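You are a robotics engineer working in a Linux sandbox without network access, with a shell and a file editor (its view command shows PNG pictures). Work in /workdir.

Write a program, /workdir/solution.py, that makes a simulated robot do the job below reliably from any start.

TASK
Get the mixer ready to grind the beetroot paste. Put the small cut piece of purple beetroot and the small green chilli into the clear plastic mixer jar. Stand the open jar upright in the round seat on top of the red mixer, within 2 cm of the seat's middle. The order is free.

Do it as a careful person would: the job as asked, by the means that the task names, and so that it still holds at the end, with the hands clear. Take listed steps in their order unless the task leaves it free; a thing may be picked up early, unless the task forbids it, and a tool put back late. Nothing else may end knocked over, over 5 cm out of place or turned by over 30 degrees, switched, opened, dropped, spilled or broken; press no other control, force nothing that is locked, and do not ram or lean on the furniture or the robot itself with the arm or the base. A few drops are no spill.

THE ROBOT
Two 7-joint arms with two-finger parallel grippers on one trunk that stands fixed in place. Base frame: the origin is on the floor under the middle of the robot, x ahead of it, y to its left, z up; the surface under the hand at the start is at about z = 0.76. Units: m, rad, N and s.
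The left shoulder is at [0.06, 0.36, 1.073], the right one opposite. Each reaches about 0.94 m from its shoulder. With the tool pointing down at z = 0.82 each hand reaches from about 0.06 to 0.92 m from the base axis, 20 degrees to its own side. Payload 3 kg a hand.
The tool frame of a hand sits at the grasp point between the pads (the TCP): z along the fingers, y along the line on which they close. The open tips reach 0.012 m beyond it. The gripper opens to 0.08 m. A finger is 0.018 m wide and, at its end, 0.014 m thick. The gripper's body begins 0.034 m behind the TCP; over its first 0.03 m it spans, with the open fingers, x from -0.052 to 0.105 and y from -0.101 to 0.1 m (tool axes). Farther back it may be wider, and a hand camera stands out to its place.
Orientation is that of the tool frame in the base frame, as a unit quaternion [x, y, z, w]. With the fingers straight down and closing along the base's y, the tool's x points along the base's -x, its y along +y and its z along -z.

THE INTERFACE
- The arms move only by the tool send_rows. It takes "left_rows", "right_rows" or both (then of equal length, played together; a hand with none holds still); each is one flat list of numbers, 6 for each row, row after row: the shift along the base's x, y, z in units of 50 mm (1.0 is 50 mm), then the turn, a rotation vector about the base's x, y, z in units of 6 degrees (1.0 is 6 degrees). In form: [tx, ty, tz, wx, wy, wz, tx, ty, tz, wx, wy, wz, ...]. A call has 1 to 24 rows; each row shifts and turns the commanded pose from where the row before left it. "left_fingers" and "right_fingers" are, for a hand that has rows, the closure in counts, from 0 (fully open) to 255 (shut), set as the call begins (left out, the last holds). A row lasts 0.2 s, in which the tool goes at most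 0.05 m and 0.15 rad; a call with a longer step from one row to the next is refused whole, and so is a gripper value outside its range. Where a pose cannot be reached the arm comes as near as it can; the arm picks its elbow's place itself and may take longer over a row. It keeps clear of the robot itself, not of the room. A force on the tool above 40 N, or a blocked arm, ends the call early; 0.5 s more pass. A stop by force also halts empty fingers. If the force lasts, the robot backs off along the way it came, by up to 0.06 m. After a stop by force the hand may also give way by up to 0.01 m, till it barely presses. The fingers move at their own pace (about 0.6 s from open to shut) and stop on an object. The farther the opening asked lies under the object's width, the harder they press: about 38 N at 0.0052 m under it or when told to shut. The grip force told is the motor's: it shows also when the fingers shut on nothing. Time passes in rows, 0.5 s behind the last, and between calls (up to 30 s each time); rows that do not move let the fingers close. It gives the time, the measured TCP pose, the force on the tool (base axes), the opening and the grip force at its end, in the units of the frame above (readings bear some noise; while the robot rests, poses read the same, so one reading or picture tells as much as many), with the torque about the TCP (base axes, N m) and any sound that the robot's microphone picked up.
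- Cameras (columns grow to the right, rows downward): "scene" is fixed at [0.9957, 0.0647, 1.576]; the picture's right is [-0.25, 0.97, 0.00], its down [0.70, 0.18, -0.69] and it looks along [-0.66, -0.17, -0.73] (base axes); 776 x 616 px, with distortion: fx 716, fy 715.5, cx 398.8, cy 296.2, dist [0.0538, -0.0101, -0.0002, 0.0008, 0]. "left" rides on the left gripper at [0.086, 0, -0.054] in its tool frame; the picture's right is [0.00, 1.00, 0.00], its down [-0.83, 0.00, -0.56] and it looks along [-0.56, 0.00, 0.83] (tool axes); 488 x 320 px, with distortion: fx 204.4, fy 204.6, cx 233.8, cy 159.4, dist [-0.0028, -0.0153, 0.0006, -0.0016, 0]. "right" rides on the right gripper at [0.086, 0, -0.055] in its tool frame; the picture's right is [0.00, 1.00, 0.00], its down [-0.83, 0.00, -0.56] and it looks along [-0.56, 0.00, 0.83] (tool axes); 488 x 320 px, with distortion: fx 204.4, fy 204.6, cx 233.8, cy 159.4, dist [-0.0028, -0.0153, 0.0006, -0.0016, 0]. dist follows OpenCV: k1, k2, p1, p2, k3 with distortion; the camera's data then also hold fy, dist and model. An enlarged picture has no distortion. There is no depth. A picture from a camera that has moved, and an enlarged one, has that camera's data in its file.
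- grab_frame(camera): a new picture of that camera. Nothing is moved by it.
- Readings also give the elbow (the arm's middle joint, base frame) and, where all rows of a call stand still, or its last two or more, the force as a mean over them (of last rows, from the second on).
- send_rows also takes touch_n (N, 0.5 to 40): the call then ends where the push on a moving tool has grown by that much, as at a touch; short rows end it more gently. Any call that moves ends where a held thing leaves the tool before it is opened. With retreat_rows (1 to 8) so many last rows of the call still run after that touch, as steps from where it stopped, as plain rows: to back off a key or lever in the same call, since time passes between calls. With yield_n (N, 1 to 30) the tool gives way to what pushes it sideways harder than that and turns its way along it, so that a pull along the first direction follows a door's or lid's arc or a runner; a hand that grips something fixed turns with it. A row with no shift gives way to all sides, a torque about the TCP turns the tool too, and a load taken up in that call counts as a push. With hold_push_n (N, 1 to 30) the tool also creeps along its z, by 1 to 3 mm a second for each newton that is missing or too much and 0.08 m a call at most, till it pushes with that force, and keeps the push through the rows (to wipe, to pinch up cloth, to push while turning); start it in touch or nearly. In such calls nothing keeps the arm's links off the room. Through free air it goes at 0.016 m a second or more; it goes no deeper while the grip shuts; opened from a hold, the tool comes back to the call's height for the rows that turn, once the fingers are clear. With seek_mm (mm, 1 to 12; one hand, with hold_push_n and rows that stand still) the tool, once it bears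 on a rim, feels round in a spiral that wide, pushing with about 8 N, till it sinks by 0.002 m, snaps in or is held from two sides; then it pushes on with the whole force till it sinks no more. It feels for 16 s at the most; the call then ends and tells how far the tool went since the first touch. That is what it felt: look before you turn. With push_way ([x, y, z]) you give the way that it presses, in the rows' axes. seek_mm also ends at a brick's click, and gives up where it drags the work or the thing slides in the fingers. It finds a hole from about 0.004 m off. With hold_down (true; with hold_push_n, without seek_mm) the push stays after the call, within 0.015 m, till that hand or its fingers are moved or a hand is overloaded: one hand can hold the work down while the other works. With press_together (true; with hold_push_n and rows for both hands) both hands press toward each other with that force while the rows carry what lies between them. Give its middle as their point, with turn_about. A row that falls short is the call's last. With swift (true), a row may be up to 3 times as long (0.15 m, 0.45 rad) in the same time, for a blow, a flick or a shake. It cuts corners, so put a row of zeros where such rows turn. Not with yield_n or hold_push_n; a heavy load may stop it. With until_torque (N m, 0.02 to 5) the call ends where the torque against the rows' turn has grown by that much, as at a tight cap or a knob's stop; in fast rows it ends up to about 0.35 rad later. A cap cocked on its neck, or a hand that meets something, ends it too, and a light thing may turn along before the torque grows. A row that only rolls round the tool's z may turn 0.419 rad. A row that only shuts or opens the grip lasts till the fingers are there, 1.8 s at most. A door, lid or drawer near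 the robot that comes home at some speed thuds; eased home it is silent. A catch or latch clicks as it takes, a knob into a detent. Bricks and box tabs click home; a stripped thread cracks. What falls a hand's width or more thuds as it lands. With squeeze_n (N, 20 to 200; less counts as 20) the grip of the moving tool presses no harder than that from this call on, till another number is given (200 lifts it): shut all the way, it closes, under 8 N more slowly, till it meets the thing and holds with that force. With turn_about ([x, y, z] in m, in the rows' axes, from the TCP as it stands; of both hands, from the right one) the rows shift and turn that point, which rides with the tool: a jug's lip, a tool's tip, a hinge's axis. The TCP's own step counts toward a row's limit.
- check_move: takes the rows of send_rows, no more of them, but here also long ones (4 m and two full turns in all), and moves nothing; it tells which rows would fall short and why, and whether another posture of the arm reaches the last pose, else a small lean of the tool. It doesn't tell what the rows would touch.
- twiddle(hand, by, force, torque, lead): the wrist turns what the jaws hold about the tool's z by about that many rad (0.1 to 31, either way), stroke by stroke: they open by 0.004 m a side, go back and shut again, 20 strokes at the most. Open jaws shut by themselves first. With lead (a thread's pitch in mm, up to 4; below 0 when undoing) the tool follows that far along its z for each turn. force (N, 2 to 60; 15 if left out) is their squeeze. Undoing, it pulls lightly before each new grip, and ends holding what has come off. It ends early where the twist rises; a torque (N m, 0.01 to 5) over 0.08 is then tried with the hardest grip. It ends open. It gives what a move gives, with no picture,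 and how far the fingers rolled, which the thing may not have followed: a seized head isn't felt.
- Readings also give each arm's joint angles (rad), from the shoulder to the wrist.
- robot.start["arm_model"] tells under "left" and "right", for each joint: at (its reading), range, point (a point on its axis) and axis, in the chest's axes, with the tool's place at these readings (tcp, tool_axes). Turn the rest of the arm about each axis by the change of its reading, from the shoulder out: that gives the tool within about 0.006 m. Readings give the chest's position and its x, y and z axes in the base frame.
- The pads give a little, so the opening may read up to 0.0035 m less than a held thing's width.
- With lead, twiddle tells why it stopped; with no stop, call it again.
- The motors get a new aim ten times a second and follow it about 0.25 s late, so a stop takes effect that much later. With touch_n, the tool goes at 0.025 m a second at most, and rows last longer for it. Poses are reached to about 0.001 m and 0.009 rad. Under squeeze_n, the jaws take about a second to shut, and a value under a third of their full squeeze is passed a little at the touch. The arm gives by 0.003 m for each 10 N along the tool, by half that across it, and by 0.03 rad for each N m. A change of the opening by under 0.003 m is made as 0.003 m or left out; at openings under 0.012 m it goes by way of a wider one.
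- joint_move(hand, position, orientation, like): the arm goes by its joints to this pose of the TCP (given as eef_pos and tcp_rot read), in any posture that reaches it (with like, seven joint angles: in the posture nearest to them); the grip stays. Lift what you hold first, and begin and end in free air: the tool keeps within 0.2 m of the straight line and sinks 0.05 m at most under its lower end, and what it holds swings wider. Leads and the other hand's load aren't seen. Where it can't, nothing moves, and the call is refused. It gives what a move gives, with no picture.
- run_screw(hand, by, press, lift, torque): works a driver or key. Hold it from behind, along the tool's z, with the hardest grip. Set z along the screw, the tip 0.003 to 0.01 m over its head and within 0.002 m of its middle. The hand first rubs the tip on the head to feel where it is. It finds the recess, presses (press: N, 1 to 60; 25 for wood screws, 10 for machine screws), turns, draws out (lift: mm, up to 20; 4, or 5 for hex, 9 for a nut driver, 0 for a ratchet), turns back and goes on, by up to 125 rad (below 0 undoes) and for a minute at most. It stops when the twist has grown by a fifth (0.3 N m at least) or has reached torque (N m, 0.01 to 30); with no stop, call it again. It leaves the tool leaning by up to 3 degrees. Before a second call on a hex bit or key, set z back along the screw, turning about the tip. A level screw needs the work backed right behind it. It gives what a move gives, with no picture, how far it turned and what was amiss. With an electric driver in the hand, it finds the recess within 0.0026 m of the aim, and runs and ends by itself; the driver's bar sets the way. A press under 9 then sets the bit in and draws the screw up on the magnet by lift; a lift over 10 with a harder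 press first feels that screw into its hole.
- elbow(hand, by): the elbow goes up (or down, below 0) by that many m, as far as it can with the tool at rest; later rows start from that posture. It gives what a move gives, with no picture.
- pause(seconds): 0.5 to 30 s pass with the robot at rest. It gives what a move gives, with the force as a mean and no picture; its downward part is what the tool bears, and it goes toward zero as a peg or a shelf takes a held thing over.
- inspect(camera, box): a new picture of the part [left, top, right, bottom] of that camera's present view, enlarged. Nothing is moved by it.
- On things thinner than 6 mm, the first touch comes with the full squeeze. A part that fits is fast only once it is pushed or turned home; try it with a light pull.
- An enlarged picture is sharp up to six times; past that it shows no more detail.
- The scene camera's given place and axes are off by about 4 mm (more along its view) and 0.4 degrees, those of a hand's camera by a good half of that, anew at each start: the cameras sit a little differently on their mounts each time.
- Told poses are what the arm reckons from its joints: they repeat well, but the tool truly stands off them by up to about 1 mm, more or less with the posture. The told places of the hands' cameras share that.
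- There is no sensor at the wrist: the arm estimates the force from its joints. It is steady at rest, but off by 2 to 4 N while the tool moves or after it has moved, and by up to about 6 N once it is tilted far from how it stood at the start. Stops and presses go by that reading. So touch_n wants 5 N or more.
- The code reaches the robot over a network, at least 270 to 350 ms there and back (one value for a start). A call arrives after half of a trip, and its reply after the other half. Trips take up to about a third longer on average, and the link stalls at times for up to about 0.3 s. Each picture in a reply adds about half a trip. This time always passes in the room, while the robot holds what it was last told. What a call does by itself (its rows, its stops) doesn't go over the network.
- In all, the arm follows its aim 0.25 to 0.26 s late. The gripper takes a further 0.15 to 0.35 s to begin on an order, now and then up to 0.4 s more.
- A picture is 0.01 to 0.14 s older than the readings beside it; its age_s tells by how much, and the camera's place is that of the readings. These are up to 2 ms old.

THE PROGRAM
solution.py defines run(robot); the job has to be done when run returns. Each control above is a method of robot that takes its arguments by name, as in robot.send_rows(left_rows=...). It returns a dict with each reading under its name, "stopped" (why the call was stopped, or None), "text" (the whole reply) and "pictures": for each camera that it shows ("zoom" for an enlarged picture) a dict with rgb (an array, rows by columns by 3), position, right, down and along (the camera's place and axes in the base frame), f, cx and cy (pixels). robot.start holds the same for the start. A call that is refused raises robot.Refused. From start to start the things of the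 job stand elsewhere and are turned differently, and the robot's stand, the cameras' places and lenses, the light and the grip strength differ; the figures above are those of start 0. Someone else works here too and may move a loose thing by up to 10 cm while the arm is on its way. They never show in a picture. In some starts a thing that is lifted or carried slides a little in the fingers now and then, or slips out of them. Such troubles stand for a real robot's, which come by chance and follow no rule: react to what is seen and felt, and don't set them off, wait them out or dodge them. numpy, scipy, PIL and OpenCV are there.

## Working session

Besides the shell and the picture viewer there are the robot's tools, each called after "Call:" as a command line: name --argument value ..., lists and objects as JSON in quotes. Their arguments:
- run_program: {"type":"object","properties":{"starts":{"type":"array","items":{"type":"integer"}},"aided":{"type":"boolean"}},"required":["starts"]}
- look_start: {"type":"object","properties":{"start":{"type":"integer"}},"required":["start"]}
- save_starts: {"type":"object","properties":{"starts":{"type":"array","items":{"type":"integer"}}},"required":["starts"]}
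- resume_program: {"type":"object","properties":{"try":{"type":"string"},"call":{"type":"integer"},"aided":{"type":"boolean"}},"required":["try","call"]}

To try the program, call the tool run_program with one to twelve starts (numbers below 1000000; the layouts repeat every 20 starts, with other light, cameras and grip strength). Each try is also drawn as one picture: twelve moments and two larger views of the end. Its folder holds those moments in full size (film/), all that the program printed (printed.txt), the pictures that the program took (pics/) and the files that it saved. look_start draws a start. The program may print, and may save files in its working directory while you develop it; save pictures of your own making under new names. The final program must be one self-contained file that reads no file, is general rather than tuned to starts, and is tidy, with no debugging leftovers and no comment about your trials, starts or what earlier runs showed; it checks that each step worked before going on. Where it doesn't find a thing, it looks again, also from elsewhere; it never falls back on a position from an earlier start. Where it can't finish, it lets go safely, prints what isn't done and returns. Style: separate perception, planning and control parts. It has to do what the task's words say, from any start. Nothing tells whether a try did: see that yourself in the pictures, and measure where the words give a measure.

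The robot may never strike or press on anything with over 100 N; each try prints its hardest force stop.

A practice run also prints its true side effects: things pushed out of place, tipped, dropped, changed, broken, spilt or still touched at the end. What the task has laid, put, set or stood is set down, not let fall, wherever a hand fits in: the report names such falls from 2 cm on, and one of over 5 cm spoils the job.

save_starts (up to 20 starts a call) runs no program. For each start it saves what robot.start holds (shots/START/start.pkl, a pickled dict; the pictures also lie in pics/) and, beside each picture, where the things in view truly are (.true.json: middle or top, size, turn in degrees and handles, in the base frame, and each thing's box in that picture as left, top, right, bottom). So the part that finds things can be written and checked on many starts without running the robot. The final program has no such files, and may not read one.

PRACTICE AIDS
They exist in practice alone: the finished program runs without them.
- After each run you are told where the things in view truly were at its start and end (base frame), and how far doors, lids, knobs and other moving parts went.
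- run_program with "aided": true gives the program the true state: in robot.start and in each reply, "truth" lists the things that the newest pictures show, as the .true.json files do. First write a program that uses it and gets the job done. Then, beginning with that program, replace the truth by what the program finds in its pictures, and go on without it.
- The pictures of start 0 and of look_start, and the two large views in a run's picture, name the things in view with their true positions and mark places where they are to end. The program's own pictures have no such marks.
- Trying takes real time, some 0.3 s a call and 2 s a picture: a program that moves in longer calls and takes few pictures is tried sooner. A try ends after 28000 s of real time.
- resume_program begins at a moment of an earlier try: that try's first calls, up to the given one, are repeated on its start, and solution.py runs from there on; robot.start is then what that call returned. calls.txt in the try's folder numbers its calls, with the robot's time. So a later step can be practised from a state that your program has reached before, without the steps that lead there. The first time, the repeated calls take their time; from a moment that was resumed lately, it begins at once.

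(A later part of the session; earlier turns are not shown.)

View /workdir/out/m0.png

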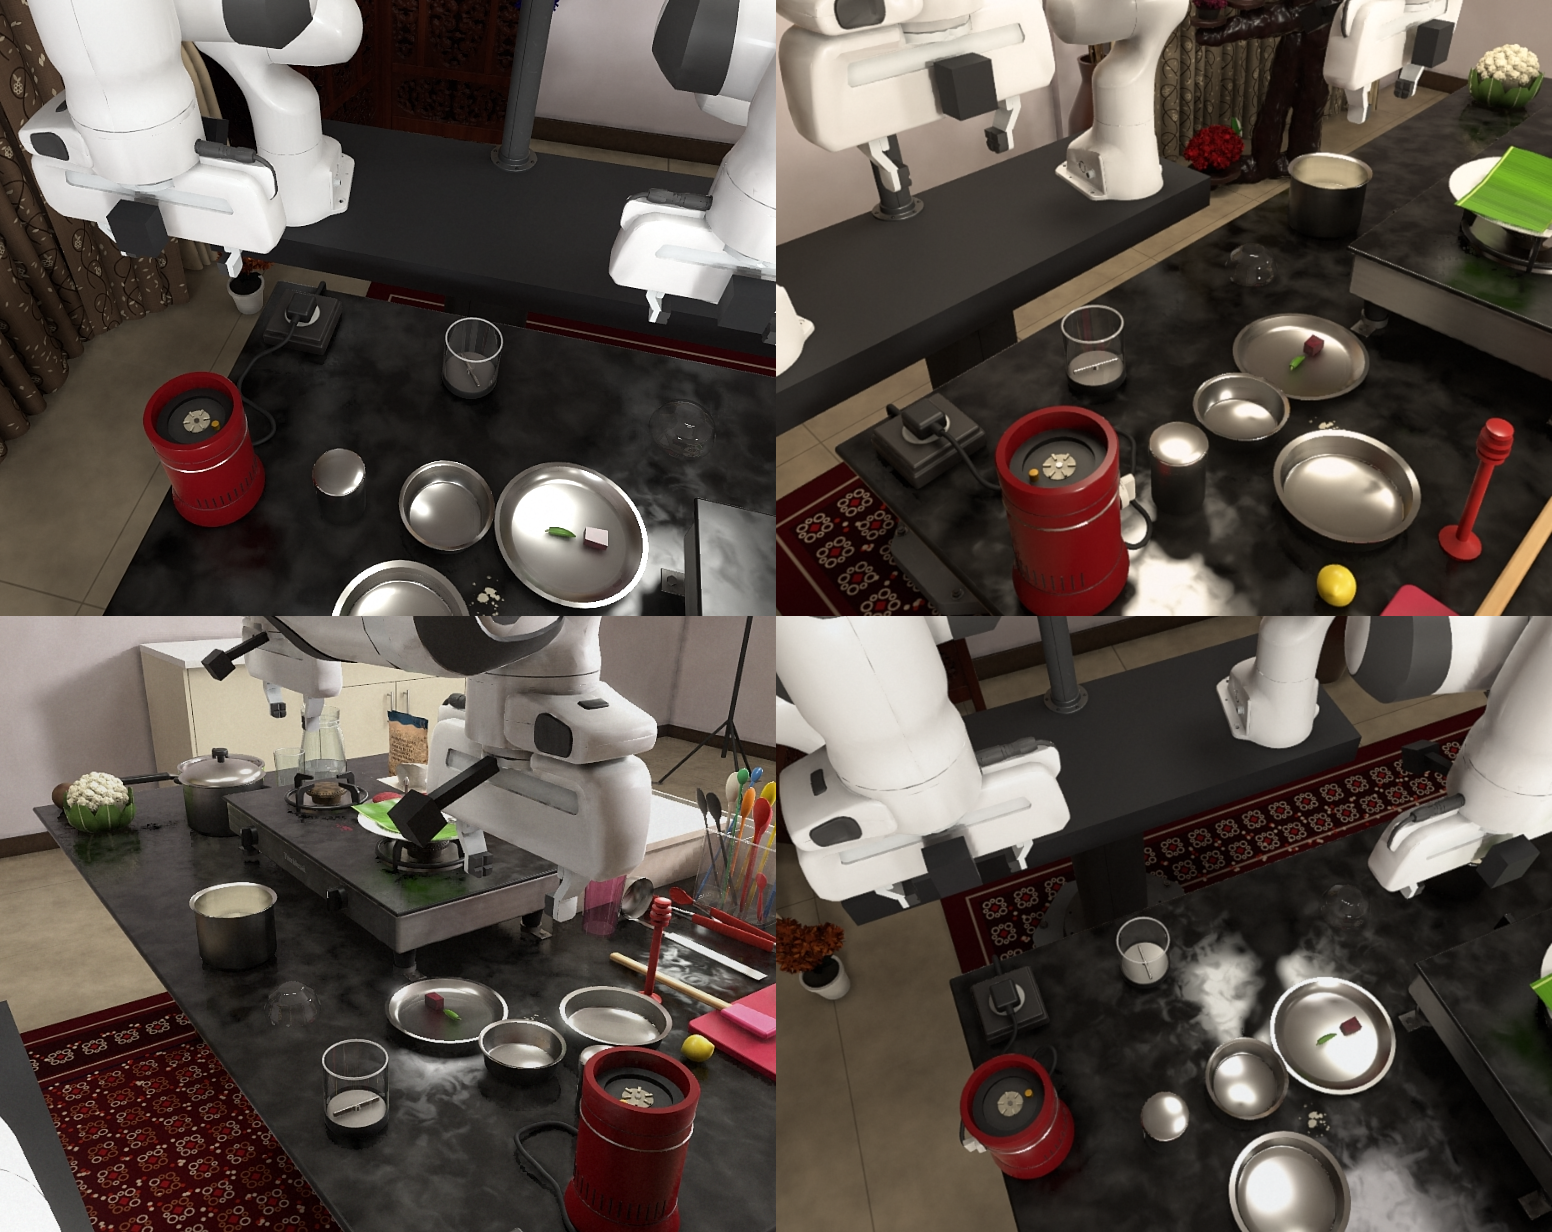

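View /workdir/out/m4.png

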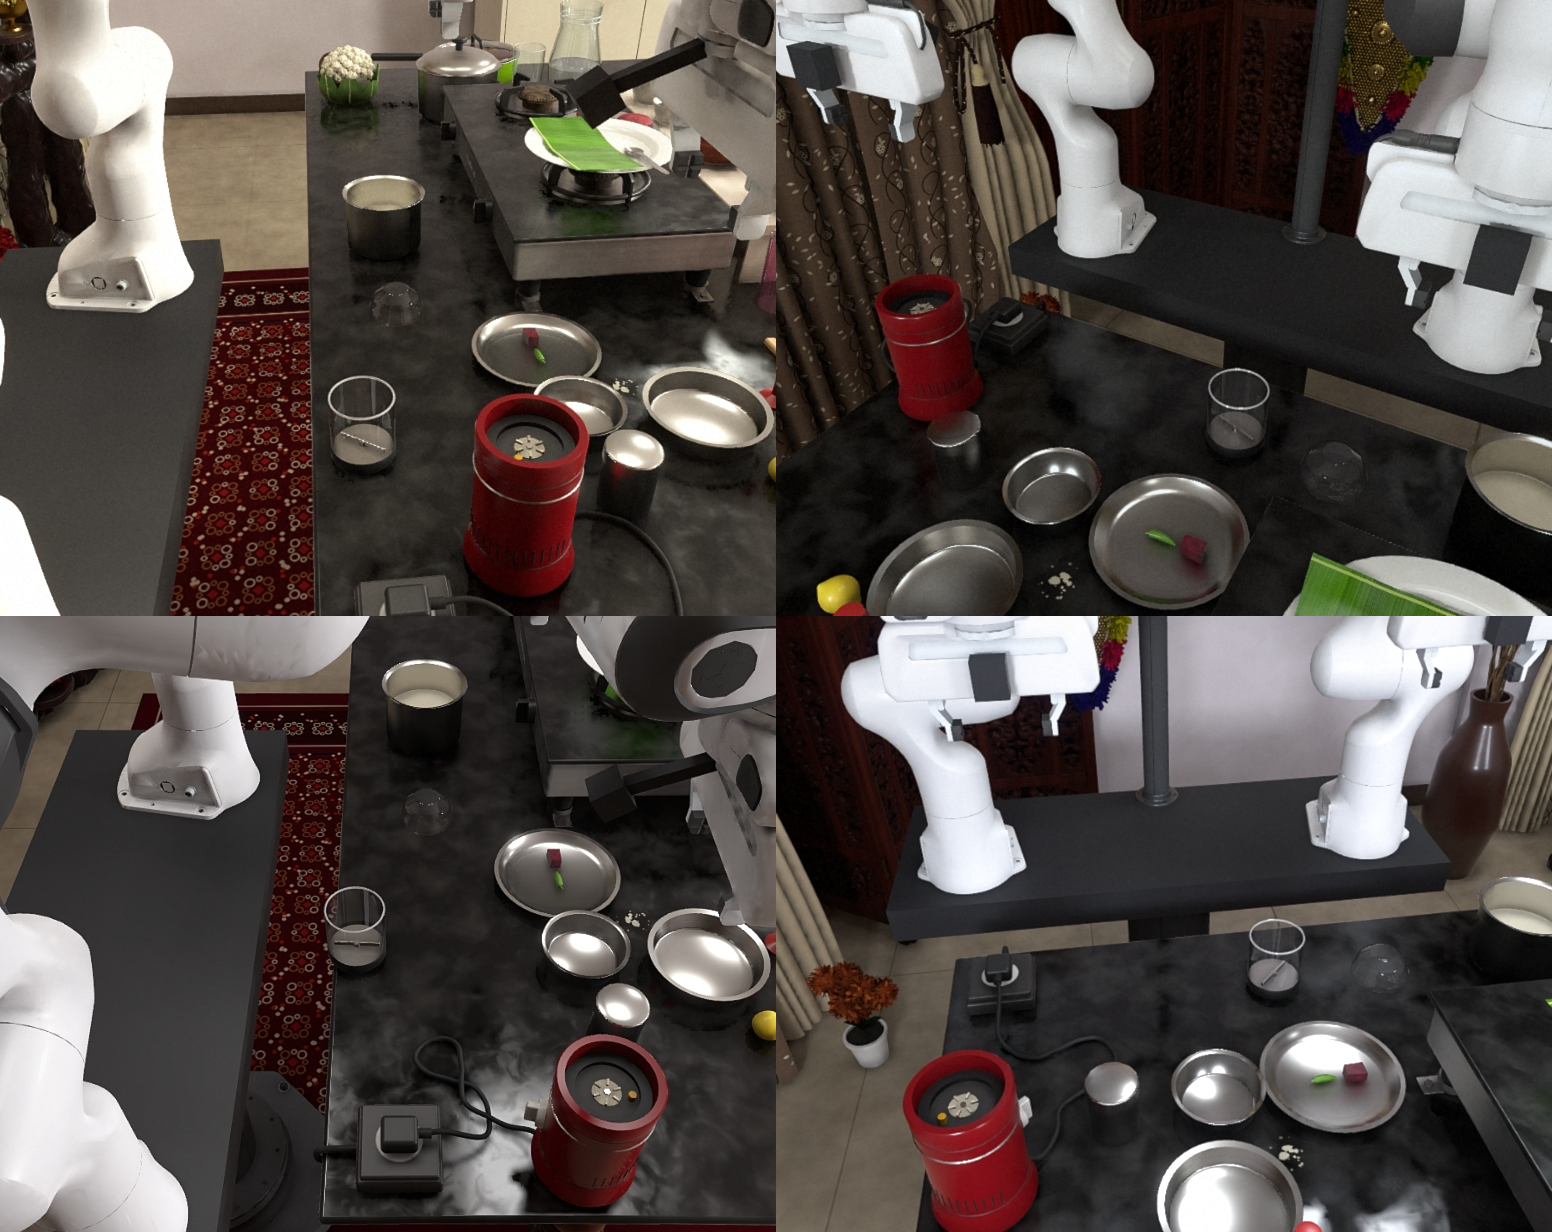

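View /workdir/out/m8.png

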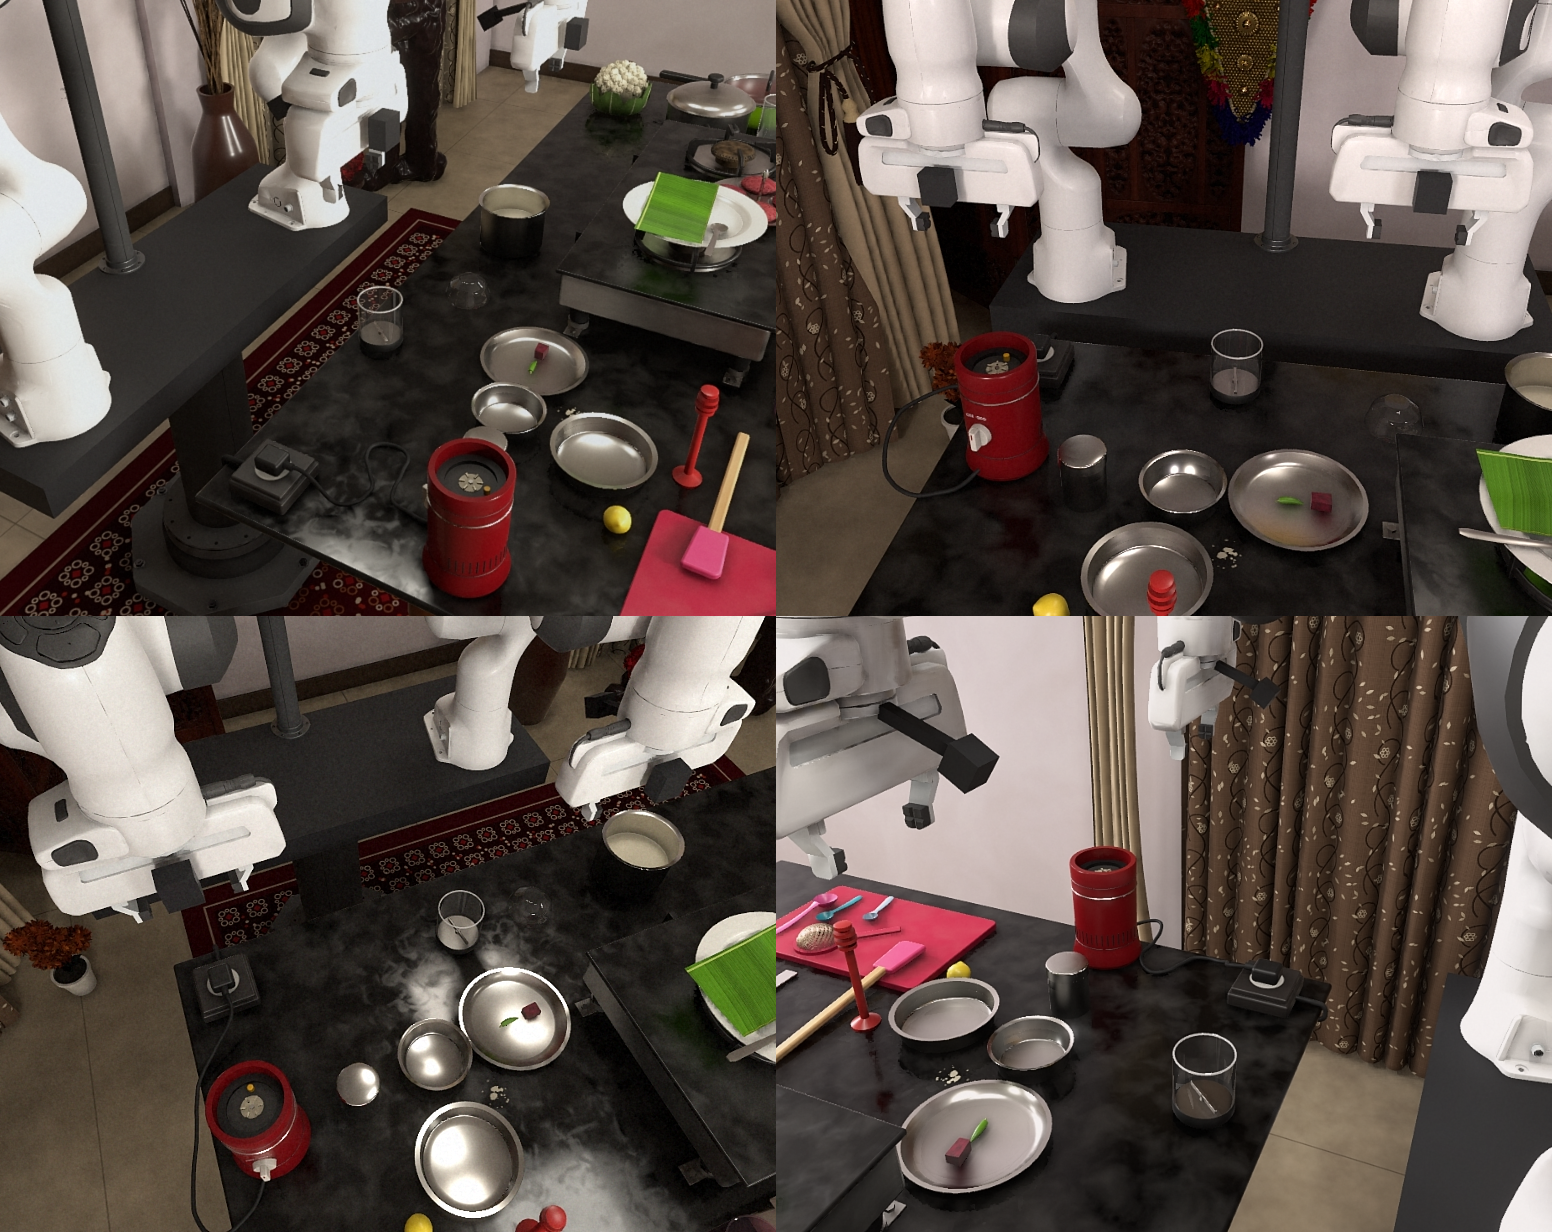

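View /workdir/out/m12.png

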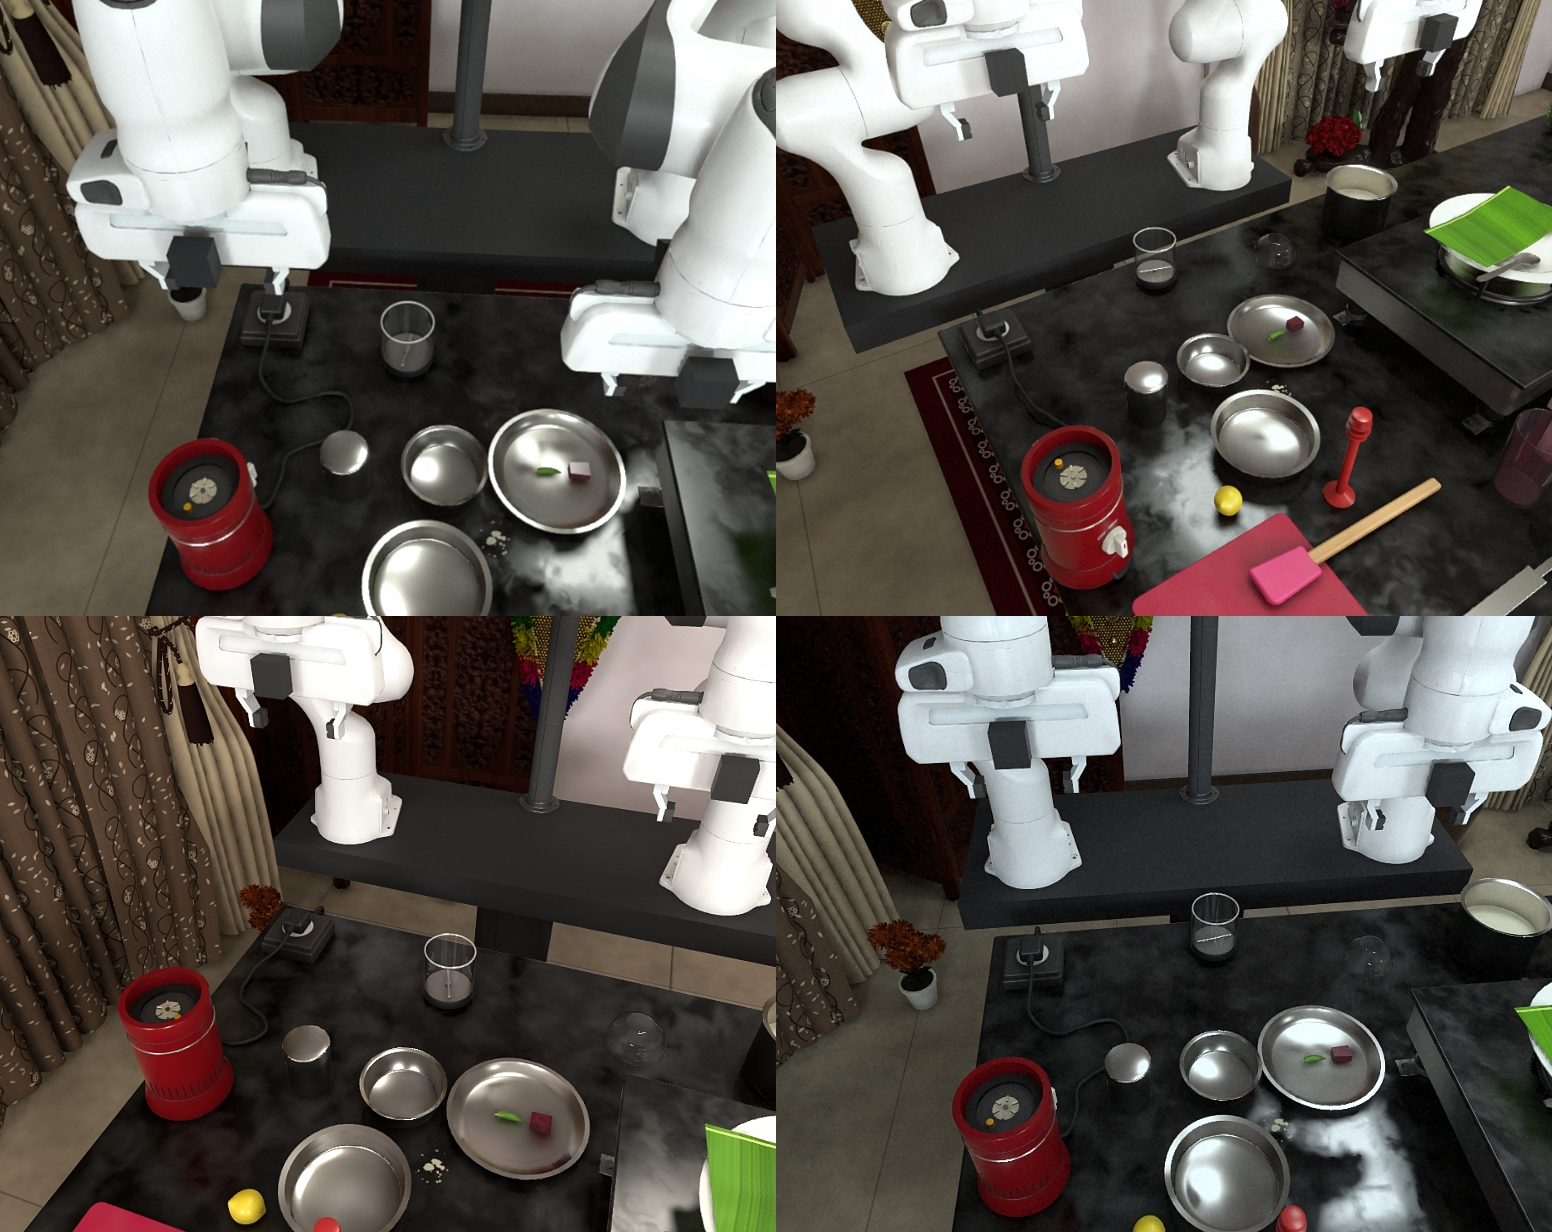

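View /workdir/out/m16.png

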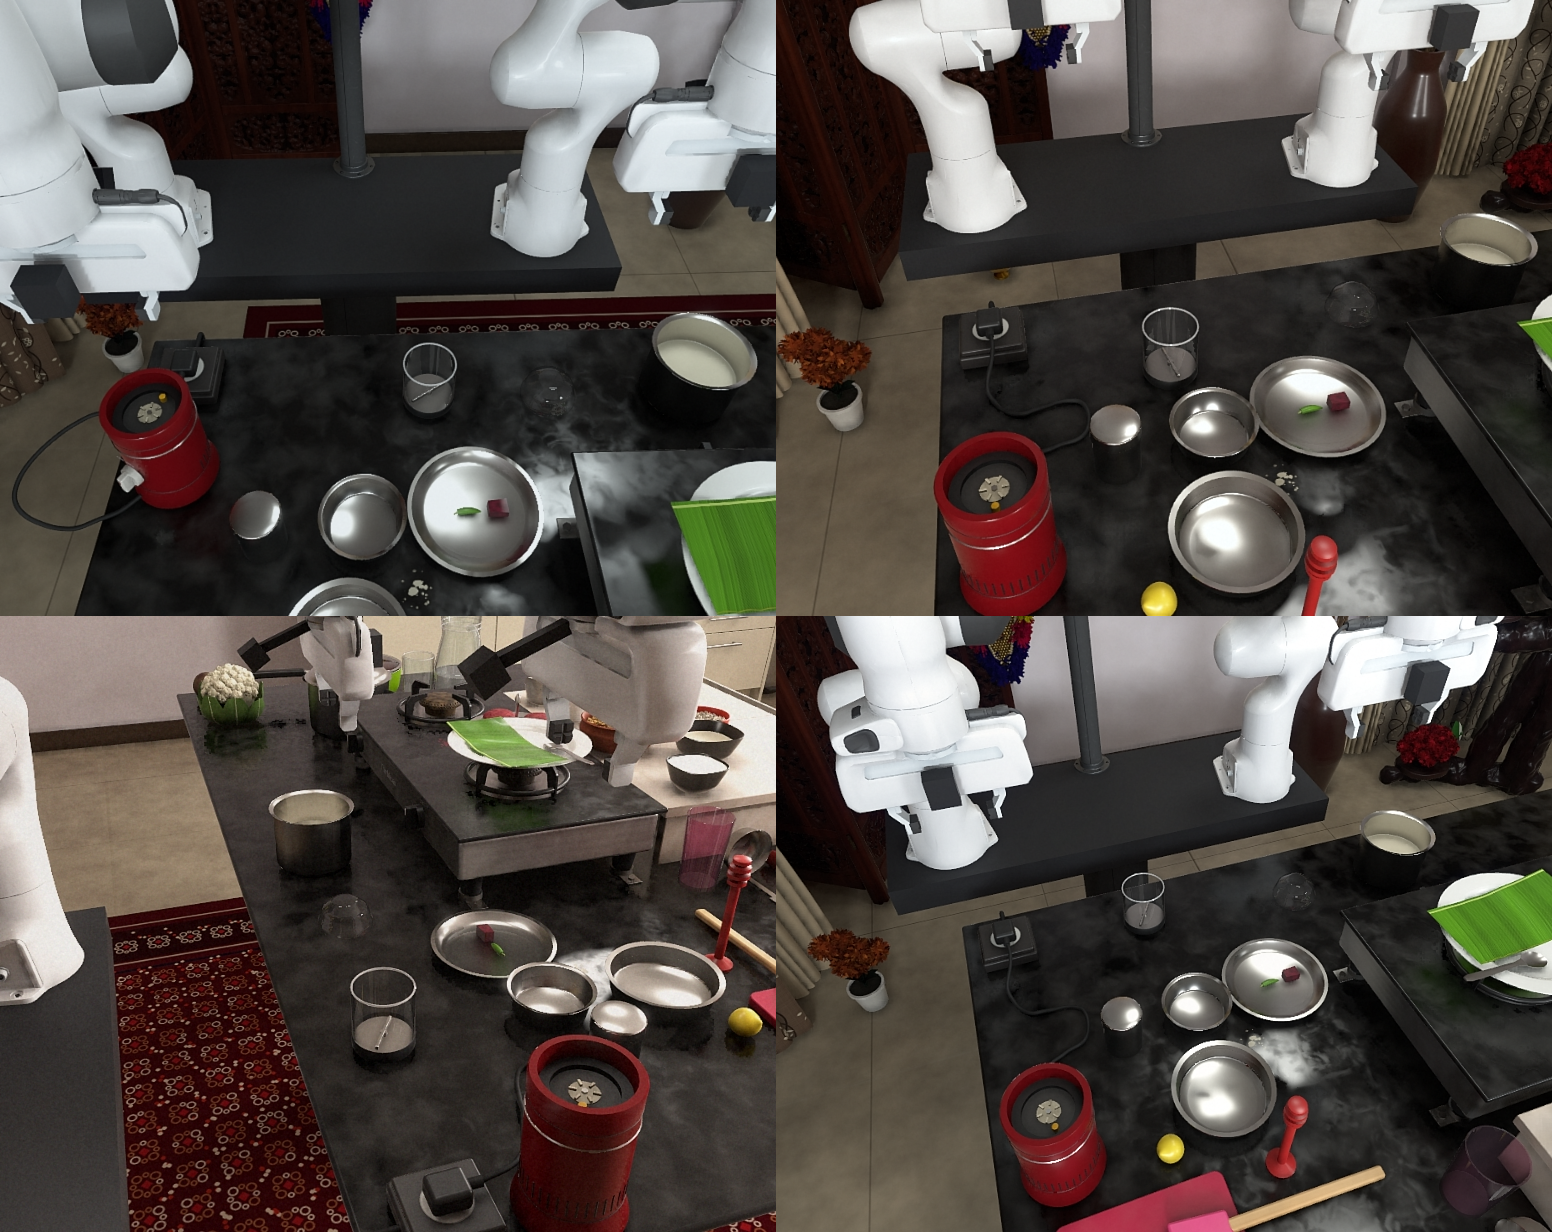

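```bash
cd /workdir; cat > dev/explib.py <<'E'
import numpy as np, pickle
from scipy.spatial.transform import Rotation as Rot
def down(yaw_deg):
    return Rot.from_euler('z', yaw_deg, degrees=True) * Rot.from_quat([0,1,0,0])
class H:
    def __init__(s, robot):
        s.r=robot; s.last=robot.start; s.truth={}; s.note(robot.start)
    def note(s,rep):
        if 'left_eef_pos' in rep: s.last=rep
        tr=rep.get('truth')
        if tr:
            if isinstance(tr,dict): tr=tr.get('things',[])
            for t in tr: s.truth[t['name']]=t
        return rep
    def pose(s,h): return np.array(s.last[h+'_eef_pos']), Rot.from_quat(s.last[h+'_tcp_rot'])
    def go(s,h,p=None,R=None,step=0.04,fingers=None,tail=0,**kw):
        p0,R0=s.pose(h)
        d=np.zeros(3) if p is None else np.array(p)-p0
        w=np.zeros(3) if R is None else (R*R0.inv()).as_rotvec()
        n=int(max(1,np.ceil(np.linalg.norm(d)/step),np.ceil(np.linalg.norm(w)/0.13)))
        row=list(d/n/0.05)+list(np.degrees(w)/n/6)
        while n>0:
            k=min(n,24-tail); n-=k
            a={h+'_rows':[float(x) for x in row]*k+[0.0]*6*(tail if n==0 else 0)}
            if fingers is not None: a[h+'_fingers']=int(fingers)
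            rep=s.note(s.r.send_rows(**a,**kw))
            if rep['stopped']: break
        print('go',h,p,'->',rep[h+'_eef_pos'],'F',rep[h+'_contact_force'],'open',rep[h+'_opening'],rep[h+'_grip_force'],'q',rep[h+'_joint angles'],'stop',rep['stopped'],'pics',list(rep.get('pictures',{})))
        return rep
    def proj(s,pic,p):
        v=np.array(p)-pic['position']; z=v@pic['along']
        return np.array([pic['cx']+pic['f']*(v@pic['right'])/z, pic['cy']+pic['f']*(v@pic['down'])/z]),z
    def zoom(s,cam,p,r):
        pic=s.note(s.r.grab_frame(camera=cam))['pictures'][cam]
        u,z=s.proj(pic,p); k=pic['f']*r/z
        hh,ww=pic['rgb'].shape[:2]
        box=[max(0,int(u[0]-k)),max(0,int(u[1]-k)),min(ww,int(u[0]+k)),min(hh,int(u[1]+k))]
        rep=s.r.inspect(camera=cam,box=box)
        z=rep['pictures']['zoom']
        print('zoom',cam,box,{a:(b if a!='rgb' else b.shape) for a,b in z.items()})
        return z
E
cat dev/explib.py > solution.py; cat >> solution.py <<'E'
def run(robot):
    h=H(robot)
    print(type(robot.start['truth']), list(h.truth))
    B=np.array(h.truth['beetroot piece']['centre']); J=np.array(h.truth['mixer jar']['centre']); S=np.array(h.truth['mixer seat']['top'])
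    rep=h.go('right',[S[0],S[1],1.02],down(0)); print(rep['text']); print(rep.keys())
    h.zoom('right',S,0.075)
    h.zoom('scene',S,0.08)
    h.zoom('scene',J,0.07)
    h.go('right',[0.5,-0.35,1.15],down(0))
    h.go('left',[B[0],B[1]-0.02,1.0],down(85))
    h.go('left',[B[0],B[1]-0.02,0.86],down(90))
    h.zoom('left',B-[0,0.02,0],0.05)
    h.go('left',[B[0],B[1]-0.02,0.96],down(60))
    h.go('left',[J[0],J[1],0.96],down(0))
    h.go('left',[J[0],J[1],0.92],down(0),fingers=197)
    h.zoom('left',J+[0,0,0.02],0.075)
    p,R=h.pose('left')
    h.zoom('scene',p+[0,0,0.01],0.07)
    h.zoom('left',p,0.05)
    print(robot.check_move(left_rows=[0,0,0,0,0,-15]))
E
```

```text
(no output)
```

Call:
run_program --starts '[0]' --aided true

```text
start 0: the program ran to its end; ended at 23 s after 22 calls; force stops 0; side effects: none; picture: runs/002_start0/film.png
truly, at the start (base frame, m): beetroot piece middle [0.58, 0.2, 0.772], turned 90.0 degrees; mixer jar middle [0.383, 0.015, 0.802], turned 34.0 degrees; green chilli middle [0.582, 0.16, 0.768], turned 93.0 degrees; mixer seat top [0.626, -0.253, 0.91], turned 177.0 degrees; mixer safety pin middle [0.627, -0.23, 0.909], slid to -0.0 (shut 0.0, open 0.004); mixer drive coupling middle [0.626, -0.253, 0.907], turned to 0.0 degrees (shut 0.0, open 360.0); mini mixer middle [0.626, -0.253, 0.845], turned 177.0 degrees; mixer knob middle [0.623, -0.31, 0.839], turned to 0.0 degrees (shut 0.0, open 60.0); banana leaf middle [0.709, 0.453, 0.95], its own corners [[0.77, 0.351, 0.954], [0.752, 0.564, 0.955], [0.648, 0.555, 0.959], [0.666, 0.342, 0.958]], 100% lying open; canister lid middle [0.61, -0.1, 0.832], turned 90.0 degrees; steel spoon middle [0.784, 0.379, 0.953], turned 92.0 degrees; big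 burner knob middle [0.56, 0.453, 0.843], turned to 0.0 degrees (shut 0.0, open 160.0); white plate middle [0.735, 0.453, 0.944], turned 90.0 degrees; small steel plate middle [0.58, 0.17, 0.769], turned 90.0 degrees; mixer jar lid middle [0.4, 0.3, 0.781], turned 90.0 degrees; steel canister middle [0.61, -0.1, 0.797], turned 90.0 degrees
truly, at the end (base frame, m): beetroot piece middle [0.58, 0.2, 0.772], turned 90.0 degrees; mixer jar middle [0.383, 0.015, 0.802], turned 34.0 degrees; green chilli middle [0.582, 0.16, 0.768], turned 93.0 degrees; mixer seat top [0.626, -0.253, 0.91], turned 177.0 degrees; mixer rotor middle [0.383, 0.015, 0.776], turned to 0.0 degrees (shut 0.0, open 360.0); idli dish middle [0.595, 0.025, 0.778], turned 90.0 degrees; canister lid middle [0.61, -0.1, 0.832], turned 90.0 degrees; mixer plug middle [0.355, -0.24, 0.794], turned 90.0 degrees; steel canister middle [0.61, -0.1, 0.797], turned 90.0 degrees; mixer drive coupling middle [0.626, -0.253, 0.907], turned to 0.0 degrees (shut 0.0, open 360.0); small steel plate middle [0.58, 0.17, 0.769], turned 90.0 degrees; mixer safety pin middle [0.627, -0.23, 0.909], slid to -0.0 (shut 0.0, open 0.004); mixer jar lid middle [0.4, 0.3, 0.781], turned 90.0 degrees; mixer knob middle [0.623, -0.31, 0.839], turned to 0.0 degrees (shut 0.0, open 60.0); mini mixer middle [0.626, -0.253, 0.845], turned 177.0 degrees; mixer cord middle [0.518, -0.279, 0.771]
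truly, parts that move: mixer safety pin slides from 0 (shut) to 4 (open) mm: -0 at the start, -0 to -0 on the way, -0 at the end; mixer drive coupling turns from 0 (shut) to 360 (open) degrees: 0 at the start, 0 to 0 on the way, 0 at the end; mixer knob turns from 0 (shut) to 60 (open) degrees: 0 at the start, 0 to 0 on the way, 0 at the end; big burner knob turns from 0 (shut) to 160 (open) degrees: 0 at the start, 0 to 0 on the way, 0 at the end; mixer rotor turns from 0 (shut) to 360 (open) degrees: 0 at the start, 0 to 0 on the way, 0 at the end
': None, 'text': 'every row is in reach', 'every row is in reach': '', 'truth': [{'name': 'beetroot piece', 'centre': [0.58, 0.2, 0.772], 'size': [0.026, 0.018, 0.016], 'yaw': 90.0, 'tilt': 0, 'foot_top_z': [0.764, 0.78]}, {'name': 'mixer jar', 'centre': [0.383, 0.015, 0.802], 'size': [0.076, 0.076, 0.085], 'yaw': 34.0, 'tilt': 0, 'foot_top_z': [0.76, 0.845]}, {'name': 'green chilli', 'centre': [0.582, 0.16, 0.768], 'size': [0.037, 0.01, 0.009], 'yaw': 93.0, 'tilt': 63, 'foot_top_z': [0.76, 0.775]}, {'name': 'mixer seat', 'top': [0.626, -0.253, 0.91], 'size': [0.082, 0.082], 'yaw': 177.0}, {'name': 'mixer rotor', 'centre': [0.383, 0.015, 0.776], 'moves': 'turns', 'axis': [0.0, 0.0, 1.0], 'pivot': [0.383, 0.015, 0.773], 'now': 0.0, 'shut_open': [0.0, 360.0]}, {'name': 'idli dish', 'centre': [0.595, 0.025, 0.778], 'size': [0.112, 0.109, 0.037], 'yaw': 90.0, 'tilt': 0, 'foot_top_z': [0.76, 0.797]}, {'name': 'canister lid', 'centre': [0.61, -0.1, 0.832], 'size': [0.067, 0.065, 0.019], 'yaw': 90.0, 'tilt': 0, 'foot_top_z': [0.822, 0.841]}, {'name': 'mixer plug', 'centre': [0.355, -0.24, 0.794], 'size': [0.036, 0.04, 0.043], 'yaw': 90.0, 'tilt': 0, 'foot_top_z': [0.772, 0.815]}, {'name': 'steel canister', 'centre': [0.61, -0.1, 0.797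], 'size': [0.058, 0.058, 0.074], 'yaw': 90.0, 'tilt': 0, 'foot_top_z': [0.76, 0.834]}, {'name': 'mixer drive coupling', 'centre': [0.626, -0.253, 0.907], 'moves': 'turns', 'axis': [0.0, 0.0, 1.0], 'pivot': [0.626, -0.253, 0.905], 'now': 0.0, 'shut_open': [0.0, 360.0]}, {'name': 'small steel plate', 'centre': [0.58, 0.17, 0.769], 'size': [0.176, 0.172, 0.018], 'yaw': 90.0, 'tilt': 0, 'foot_top_z': [0.76, 0.778]}, {'name': 'mixer safety pin', 'centre': [0.627, -0.23, 0.909], 'moves': 'slides', 'axis': [0.0, 0.0, -1.0], 'now': -0.0, 'shut_open': [0.0, 0.004]}, {'name': 'mixer jar lid', 'centre': [0.4, 0.3, 0.781], 'size': [0.084, 0.082, 0.042], 'yaw': 90.0, 'tilt': 0, 'foot_top_z': [0.76, 0.802]}, {'name': 'mixer knob', 'centre': [0.623, -0.31, 0.839], 'handles': [[0.623, -0.317, 0.839]], 'moves': 'turns', 'axis': [-0.05, -1.0, 0.0], 'pivot': [0.624, -0.303, 0.839], 'now': 0.0, 'shut_open': [0.0, 60.0]}, {'name': 'mini mixer', 'centre': [0.626, -0.253, 0.845], 'size': [0.112, 0.112, 0.17], 'yaw': 177.0, 'tilt': 0, 'foot_top_z': [0.76, 0.93]}, {'name': 'mixer cord', 'centre': [0.518, -0.279, 0.771], 'corners': [[0.385, -0.24, 0.805], [0.58, -0.35, 0.771], [0.614, -0.304, 0.775], [0.385, -0.24, 0.805]], 'top_z': 0.805}], 'pictures': {}}
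```

```bash
cd /workdir; ls runs/002_start0 runs/002_start0/pics; cut -c1-420 runs/002_start0/printed.txt | head -70; cat runs/002_start0/calls.txt | cut -c1-150
```

```text
runs/002_start0:
calls.txt
film
film.png
pics
printed.txt
solution.py

runs/002_start0/pics:
000_left.json
000_left.png
000_right.json
000_right.png
000_scene.json
000_scene.png
002_right.json
002_right.png
003_zoom.json
003_zoom.png
004_scene.json
004_scene.png
005_zoom.json
005_zoom.png
006_scene.json
006_scene.png
007_zoom.json
007_zoom.png
012_left.json
012_left.png
013_zoom.json
013_zoom.png
018_left.json
018_left.png
019_zoom.json
019_zoom.png
020_scene.json
020_scene.png
021_zoom.json
021_zoom.png
022_left.json
022_left.png
023_zoom.json
023_zoom.png
<class 'list'> ['beetroot piece', 'mixer jar', 'green chilli', 'mixer seat', 'mixer safety pin', 'mixer drive coupling', 'mini mixer', 'mixer knob', 'banana leaf', 'canister lid', 'steel spoon', 'big burner knob', 'white plate', 'small steel plate', 'mixer jar lid', 'steel canister']
go right [np.float64(0.626), np.float64(-0.253), 1.02] -> [0.6263, -0.2534, 1.0196] F [0.6, -0.7, 0.3] open 0.08 0.2 q [0.122, 0.136, 0.066, 2.033, -0.01, 0.974, 0.194] stop None pics []
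time: 1.5
left_eef_pos: [0.5217, 0.2322, 1.104]
left_tcp_rot: [0.002, 1.0, 0.0, 0.0]
left_contact_force: [0.2, -0.3, -0.3]
left_moment: [0.15, 0.25, 0.14]
left_opening: 0.08
left_grip_force: 0.1
left_joint angles: [0.131, -0.232, 0.131, 2.239, 0.033, 1.133, 0.241]
left_elbow: [0.0649, 0.3482, 1.399]
right_eef_pos: [0.6263, -0.2534, 1.0196]
right_tcp_rot: [0.0, 1.0, 0.0, -0.001]
right_contact_force: [0.6, -0.7, 0.3]
right_moment: [0.07, 0.18, 0.04]
right_opening: 0.08
right_grip_force: 0.2
right_joint angles: [0.122, 0.136, 0.066, 2.033, -0.01, 0.974, 0.194]
right_elbow: [0.183, -0.3389, 1.3749]
right joints allow a turn about the tool's z of: [1.92, -3.84]
chest position: [0.0004, -0.0001, 1.0732]
chest axes: [[1.0, 0.0001, -0.0002], [-0.0001, 1.0, 0.0001], [0.0002, -0.0001, 1.0]]
dict_keys(['stopped', 'text', 'time', 'left_eef_pos', 'left_tcp_rot', 'left_contact_force', 'left_moment', 'left_opening', 'left_grip_force', 'left_joint angles', 'left_elbow', 'right_eef_pos', 'right_tcp_rot', 'right_contact_force', 'right_moment', 'right_opening', 'right_grip_force', 'right_joint angles', 'right_elbow', "right joints allow a turn about the tool's z of", 'chest position', 'chest axes', 'truth', 'pic
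zoom right [151, 51, 318, 218] {'position': array([ 0.5406, -0.254 ,  1.0742]), 'right': array([-4.e-04,  1.e+00, -4.e-04]), 'down': array([8.272e-01, 6.000e-04, 5.619e-01]), 'along': array([ 5.619e-01, -1.000e-04, -8.273e-01]), 'f': 391.4, 'cx': 242.1, 'cy': 208.7, 'age_s': 0.057, 'rgb': (321, 488, 3)}
zoom scene [130, 349, 276, 495] {'position': array([0.9957, 0.0647, 1.576 ]), 'right': array([-0.2527,  0.9675,  0.    ]), 'down': array([ 0.7036,  0.1838, -0.6864]), 'along': array([-0.6641, -0.1735, -0.7272]), 'f': 3031.3, 'cx': 1211.9, 'cy': -222.5, 'age_s': 0.044, 'rgb': (616, 776, 3)}
zoom scene [425, 311, 528, 414] {'position': array([0.9957, 0.0647, 1.576 ]), 'right': array([-0.2527,  0.9675,  0.    ]), 'down': array([ 0.7036,  0.1838, -0.6864]), 'along': array([-0.6641, -0.1735, -0.7272]), 'f': 4283.7, 'cx': -76.1, 'cy': -88.7, 'age_s': 0.027, 'rgb': (616, 776, 3)}
go right [0.5, -0.35, 1.15] -> [0.5, -0.3494, 1.1493] F [0.5, -0.4, 0.6] open 0.08 0.1 q [0.047, -0.375, -0.019, 2.262, -0.005, 1.253, 0.03] stop None pics []
go left [np.float64(0.58), np.float64(0.18000000000000002), 1.0] -> [0.5791, 0.1798, 0.9995] F [-0.2, 0.8, 0.2] open 0.08 0.1 q [0.112, 0.091, 0.227, 2.152, -0.03, 0.904, 1.838] stop None pics []
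go left [np.float64(0.58), np.float64(0.18000000000000002), 0.86] -> [0.5798, 0.1803, 0.8602] F [0.9, 0.4, -0.4] open 0.08 0.2 q [0.147, 0.344, 0.182, 2.227, -0.101, 0.571, 1.974] stop None pics []
zoom left [172, 85, 295, 209] {'position': array([0.5797, 0.0962, 0.9151]), 'right': array([-1.e+00, -9.e-04, -4.e-03]), 'down': array([-0.003 ,  0.8311,  0.5561]), 'along': array([ 0.0027,  0.5561, -0.8312]), 'f': 528.7, 'cx': 244.4, 'cy': 192.8, 'age_s': 0.038, 'rgb': (321, 488, 3)}
go left [np.float64(0.58), np.float64(0.18000000000000002), 0.96] -> [0.5798, 0.1802, 0.9599] F [0.7, 0.4, -0.5] open 0.08 0.1 q [0.072, 0.154, 0.267, 2.187, -0.061, 0.81, 1.421] stop None pics []
go left [np.float64(0.383), np.float64(0.015), 0.96] -> [0.383, 0.0144, 0.9598] F [1.7, -0.2, -0.9] open 0.08 0.1 q [0.307, -0.065, 0.513, 2.452, 0.047, 0.75, 0.782] stop None pics []
go left [np.float64(0.383), np.float64(0.015), 0.92] -> [0.3828, 0.015, 0.92] F [-0.2, 1.1, 0.2] open 0.0179 0.0 q [0.302, 0.028, 0.515, 2.482, -0.023, 0.634, 0.836] stop None pics []
zoom left [144, 53, 321, 230] {'position': array([0.2975, 0.0159, 0.9739]), 'right': array([-0.0017,  1.    , -0.001 ]), 'down': array([0.827 , 0.0019, 0.5623]), 'along': array([ 5.623e-01,  1.000e-04, -8.270e-01]), 'f': 369.0, 'cx': 245.7, 'cy': 193.3, 'age_s': 0.041, 'rgb': (321, 488, 3)}
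zoom scene [428, 242, 541, 355] {'position': array([0.9957, 0.0647, 1.576 ]), 'right': array([-0.2527,  0.9675,  0.    ]), 'down': array([ 0.7036,  0.1838, -0.6864]), 'along': array([-0.6641, -0.1735, -0.7272]), 'f': 3901.2, 'cx': -78.1, 'cy': 295.1, 'age_s': 0.029, 'rgb': (616, 776, 3)}
zoom left [121, 137, 342, 320] {'position': array([0.2975, 0.0159, 0.9739]), 'right': array([-0.0017,  1.    , -0.001 ]), 'down': array([0.827 , 0.0019, 0.5623]), 'along': array([ 5.623e-01,  1.000e-04, -8.270e-01]), 'f': 353.7, 'cx': 247.1, 'cy': 38.8, 'age_s': 0.037, 'rgb': (321, 488, 3)}
{'stopped': None, 'text': 'every row is in reach', 'every row is in reach': '', 'truth': [{'name': 'beetroot piece', 'centre': [0.58, 0.2, 0.772], 'size': [0.026, 0.018, 0.016], 'yaw': 90.0, 'tilt': 0, 'foot_top_z': [0.764, 0.78]}, {'name': 'mixer jar', 'centre': [0.383, 0.015, 0.802], 'size': [0.076, 0.076, 0.085], 'yaw': 34.0, 'tilt': 0, 'foot_top_z': [0.76, 0.845]}, {'name': 'green chilli', 'centre': [0.582, 0.16,
1 1.5 s send_rows
2 1.8 s grab_frame
3 2.4 s inspect
4 2.9 s grab_frame
5 3.5 s inspect
6 4.0 s grab_frame
7 4.6 s inspect
8 6.8 s send_rows
9 10.1 s send_rows
10 11.8 s send_rows
11 12.2 s grab_frame
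12 12.8 s inspect
13 14.9 s send_rows
14 17.6 s send_rows
15 19.2 s send_rows
16 19.6 s grab_frame
17 20.2 s inspect
18 20.8 s grab_frame
19 21.4 s inspect
20 21.9 s grab_frame
21 22.5 s inspect
22 23.0 s check_move
```

```bash
cd /workdir; cat > dev/mont.py <<'E'
import sys
from PIL import Image, ImageDraw
def mont(files,out,cols=3,w=None,labels=None):
    ims=[Image.open(f).convert('RGB') if isinstance(f,str) else Image.fromarray(f) for f in files]
    if w: ims=[i.resize((w,int(i.height*w/i.width)),Image.LANCZOS) for i in ims]
    rows=[ims[i:i+cols] for i in range(0,len(ims),cols)]
    W=max(sum(i.width for i in r) for r in rows); Hh=sum(max(i.height for i in r) for r in rows)
    M=Image.new('RGB',(W,Hh)); y=0; k=0
    for r in rows:
        x=0
        for i in r:
            M.paste(i,(x,y))
            lab=labels[k] if labels else (files[k].split('/')[-1] if isinstance(files[k],str) else '')
            ImageDraw.Draw(M).text((x+2,y+2),str(lab),fill=(255,255,0)); x+=i.width; k+=1
        y+=max(i.height for i in r)
    M.save(out)
if __name__=='__main__':
    mont(sys.argv[4:],sys.argv[1],int(sys.argv[2]),int(sys.argv[3]) or None)
E
P=runs/002_start0/pics; python3 dev/mont.py out/a.png 3 0 $P/002_right.png $P/012_left.png $P/018_left.png $P/003_zoom.png $P/013_zoom.png $P/019_zoom.png;  python3 dev/mont.py out/b.png 3 560 $P/005_zoom.png $P/007_zoom.png $P/021_zoom.png
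```

```text
(no output)
```

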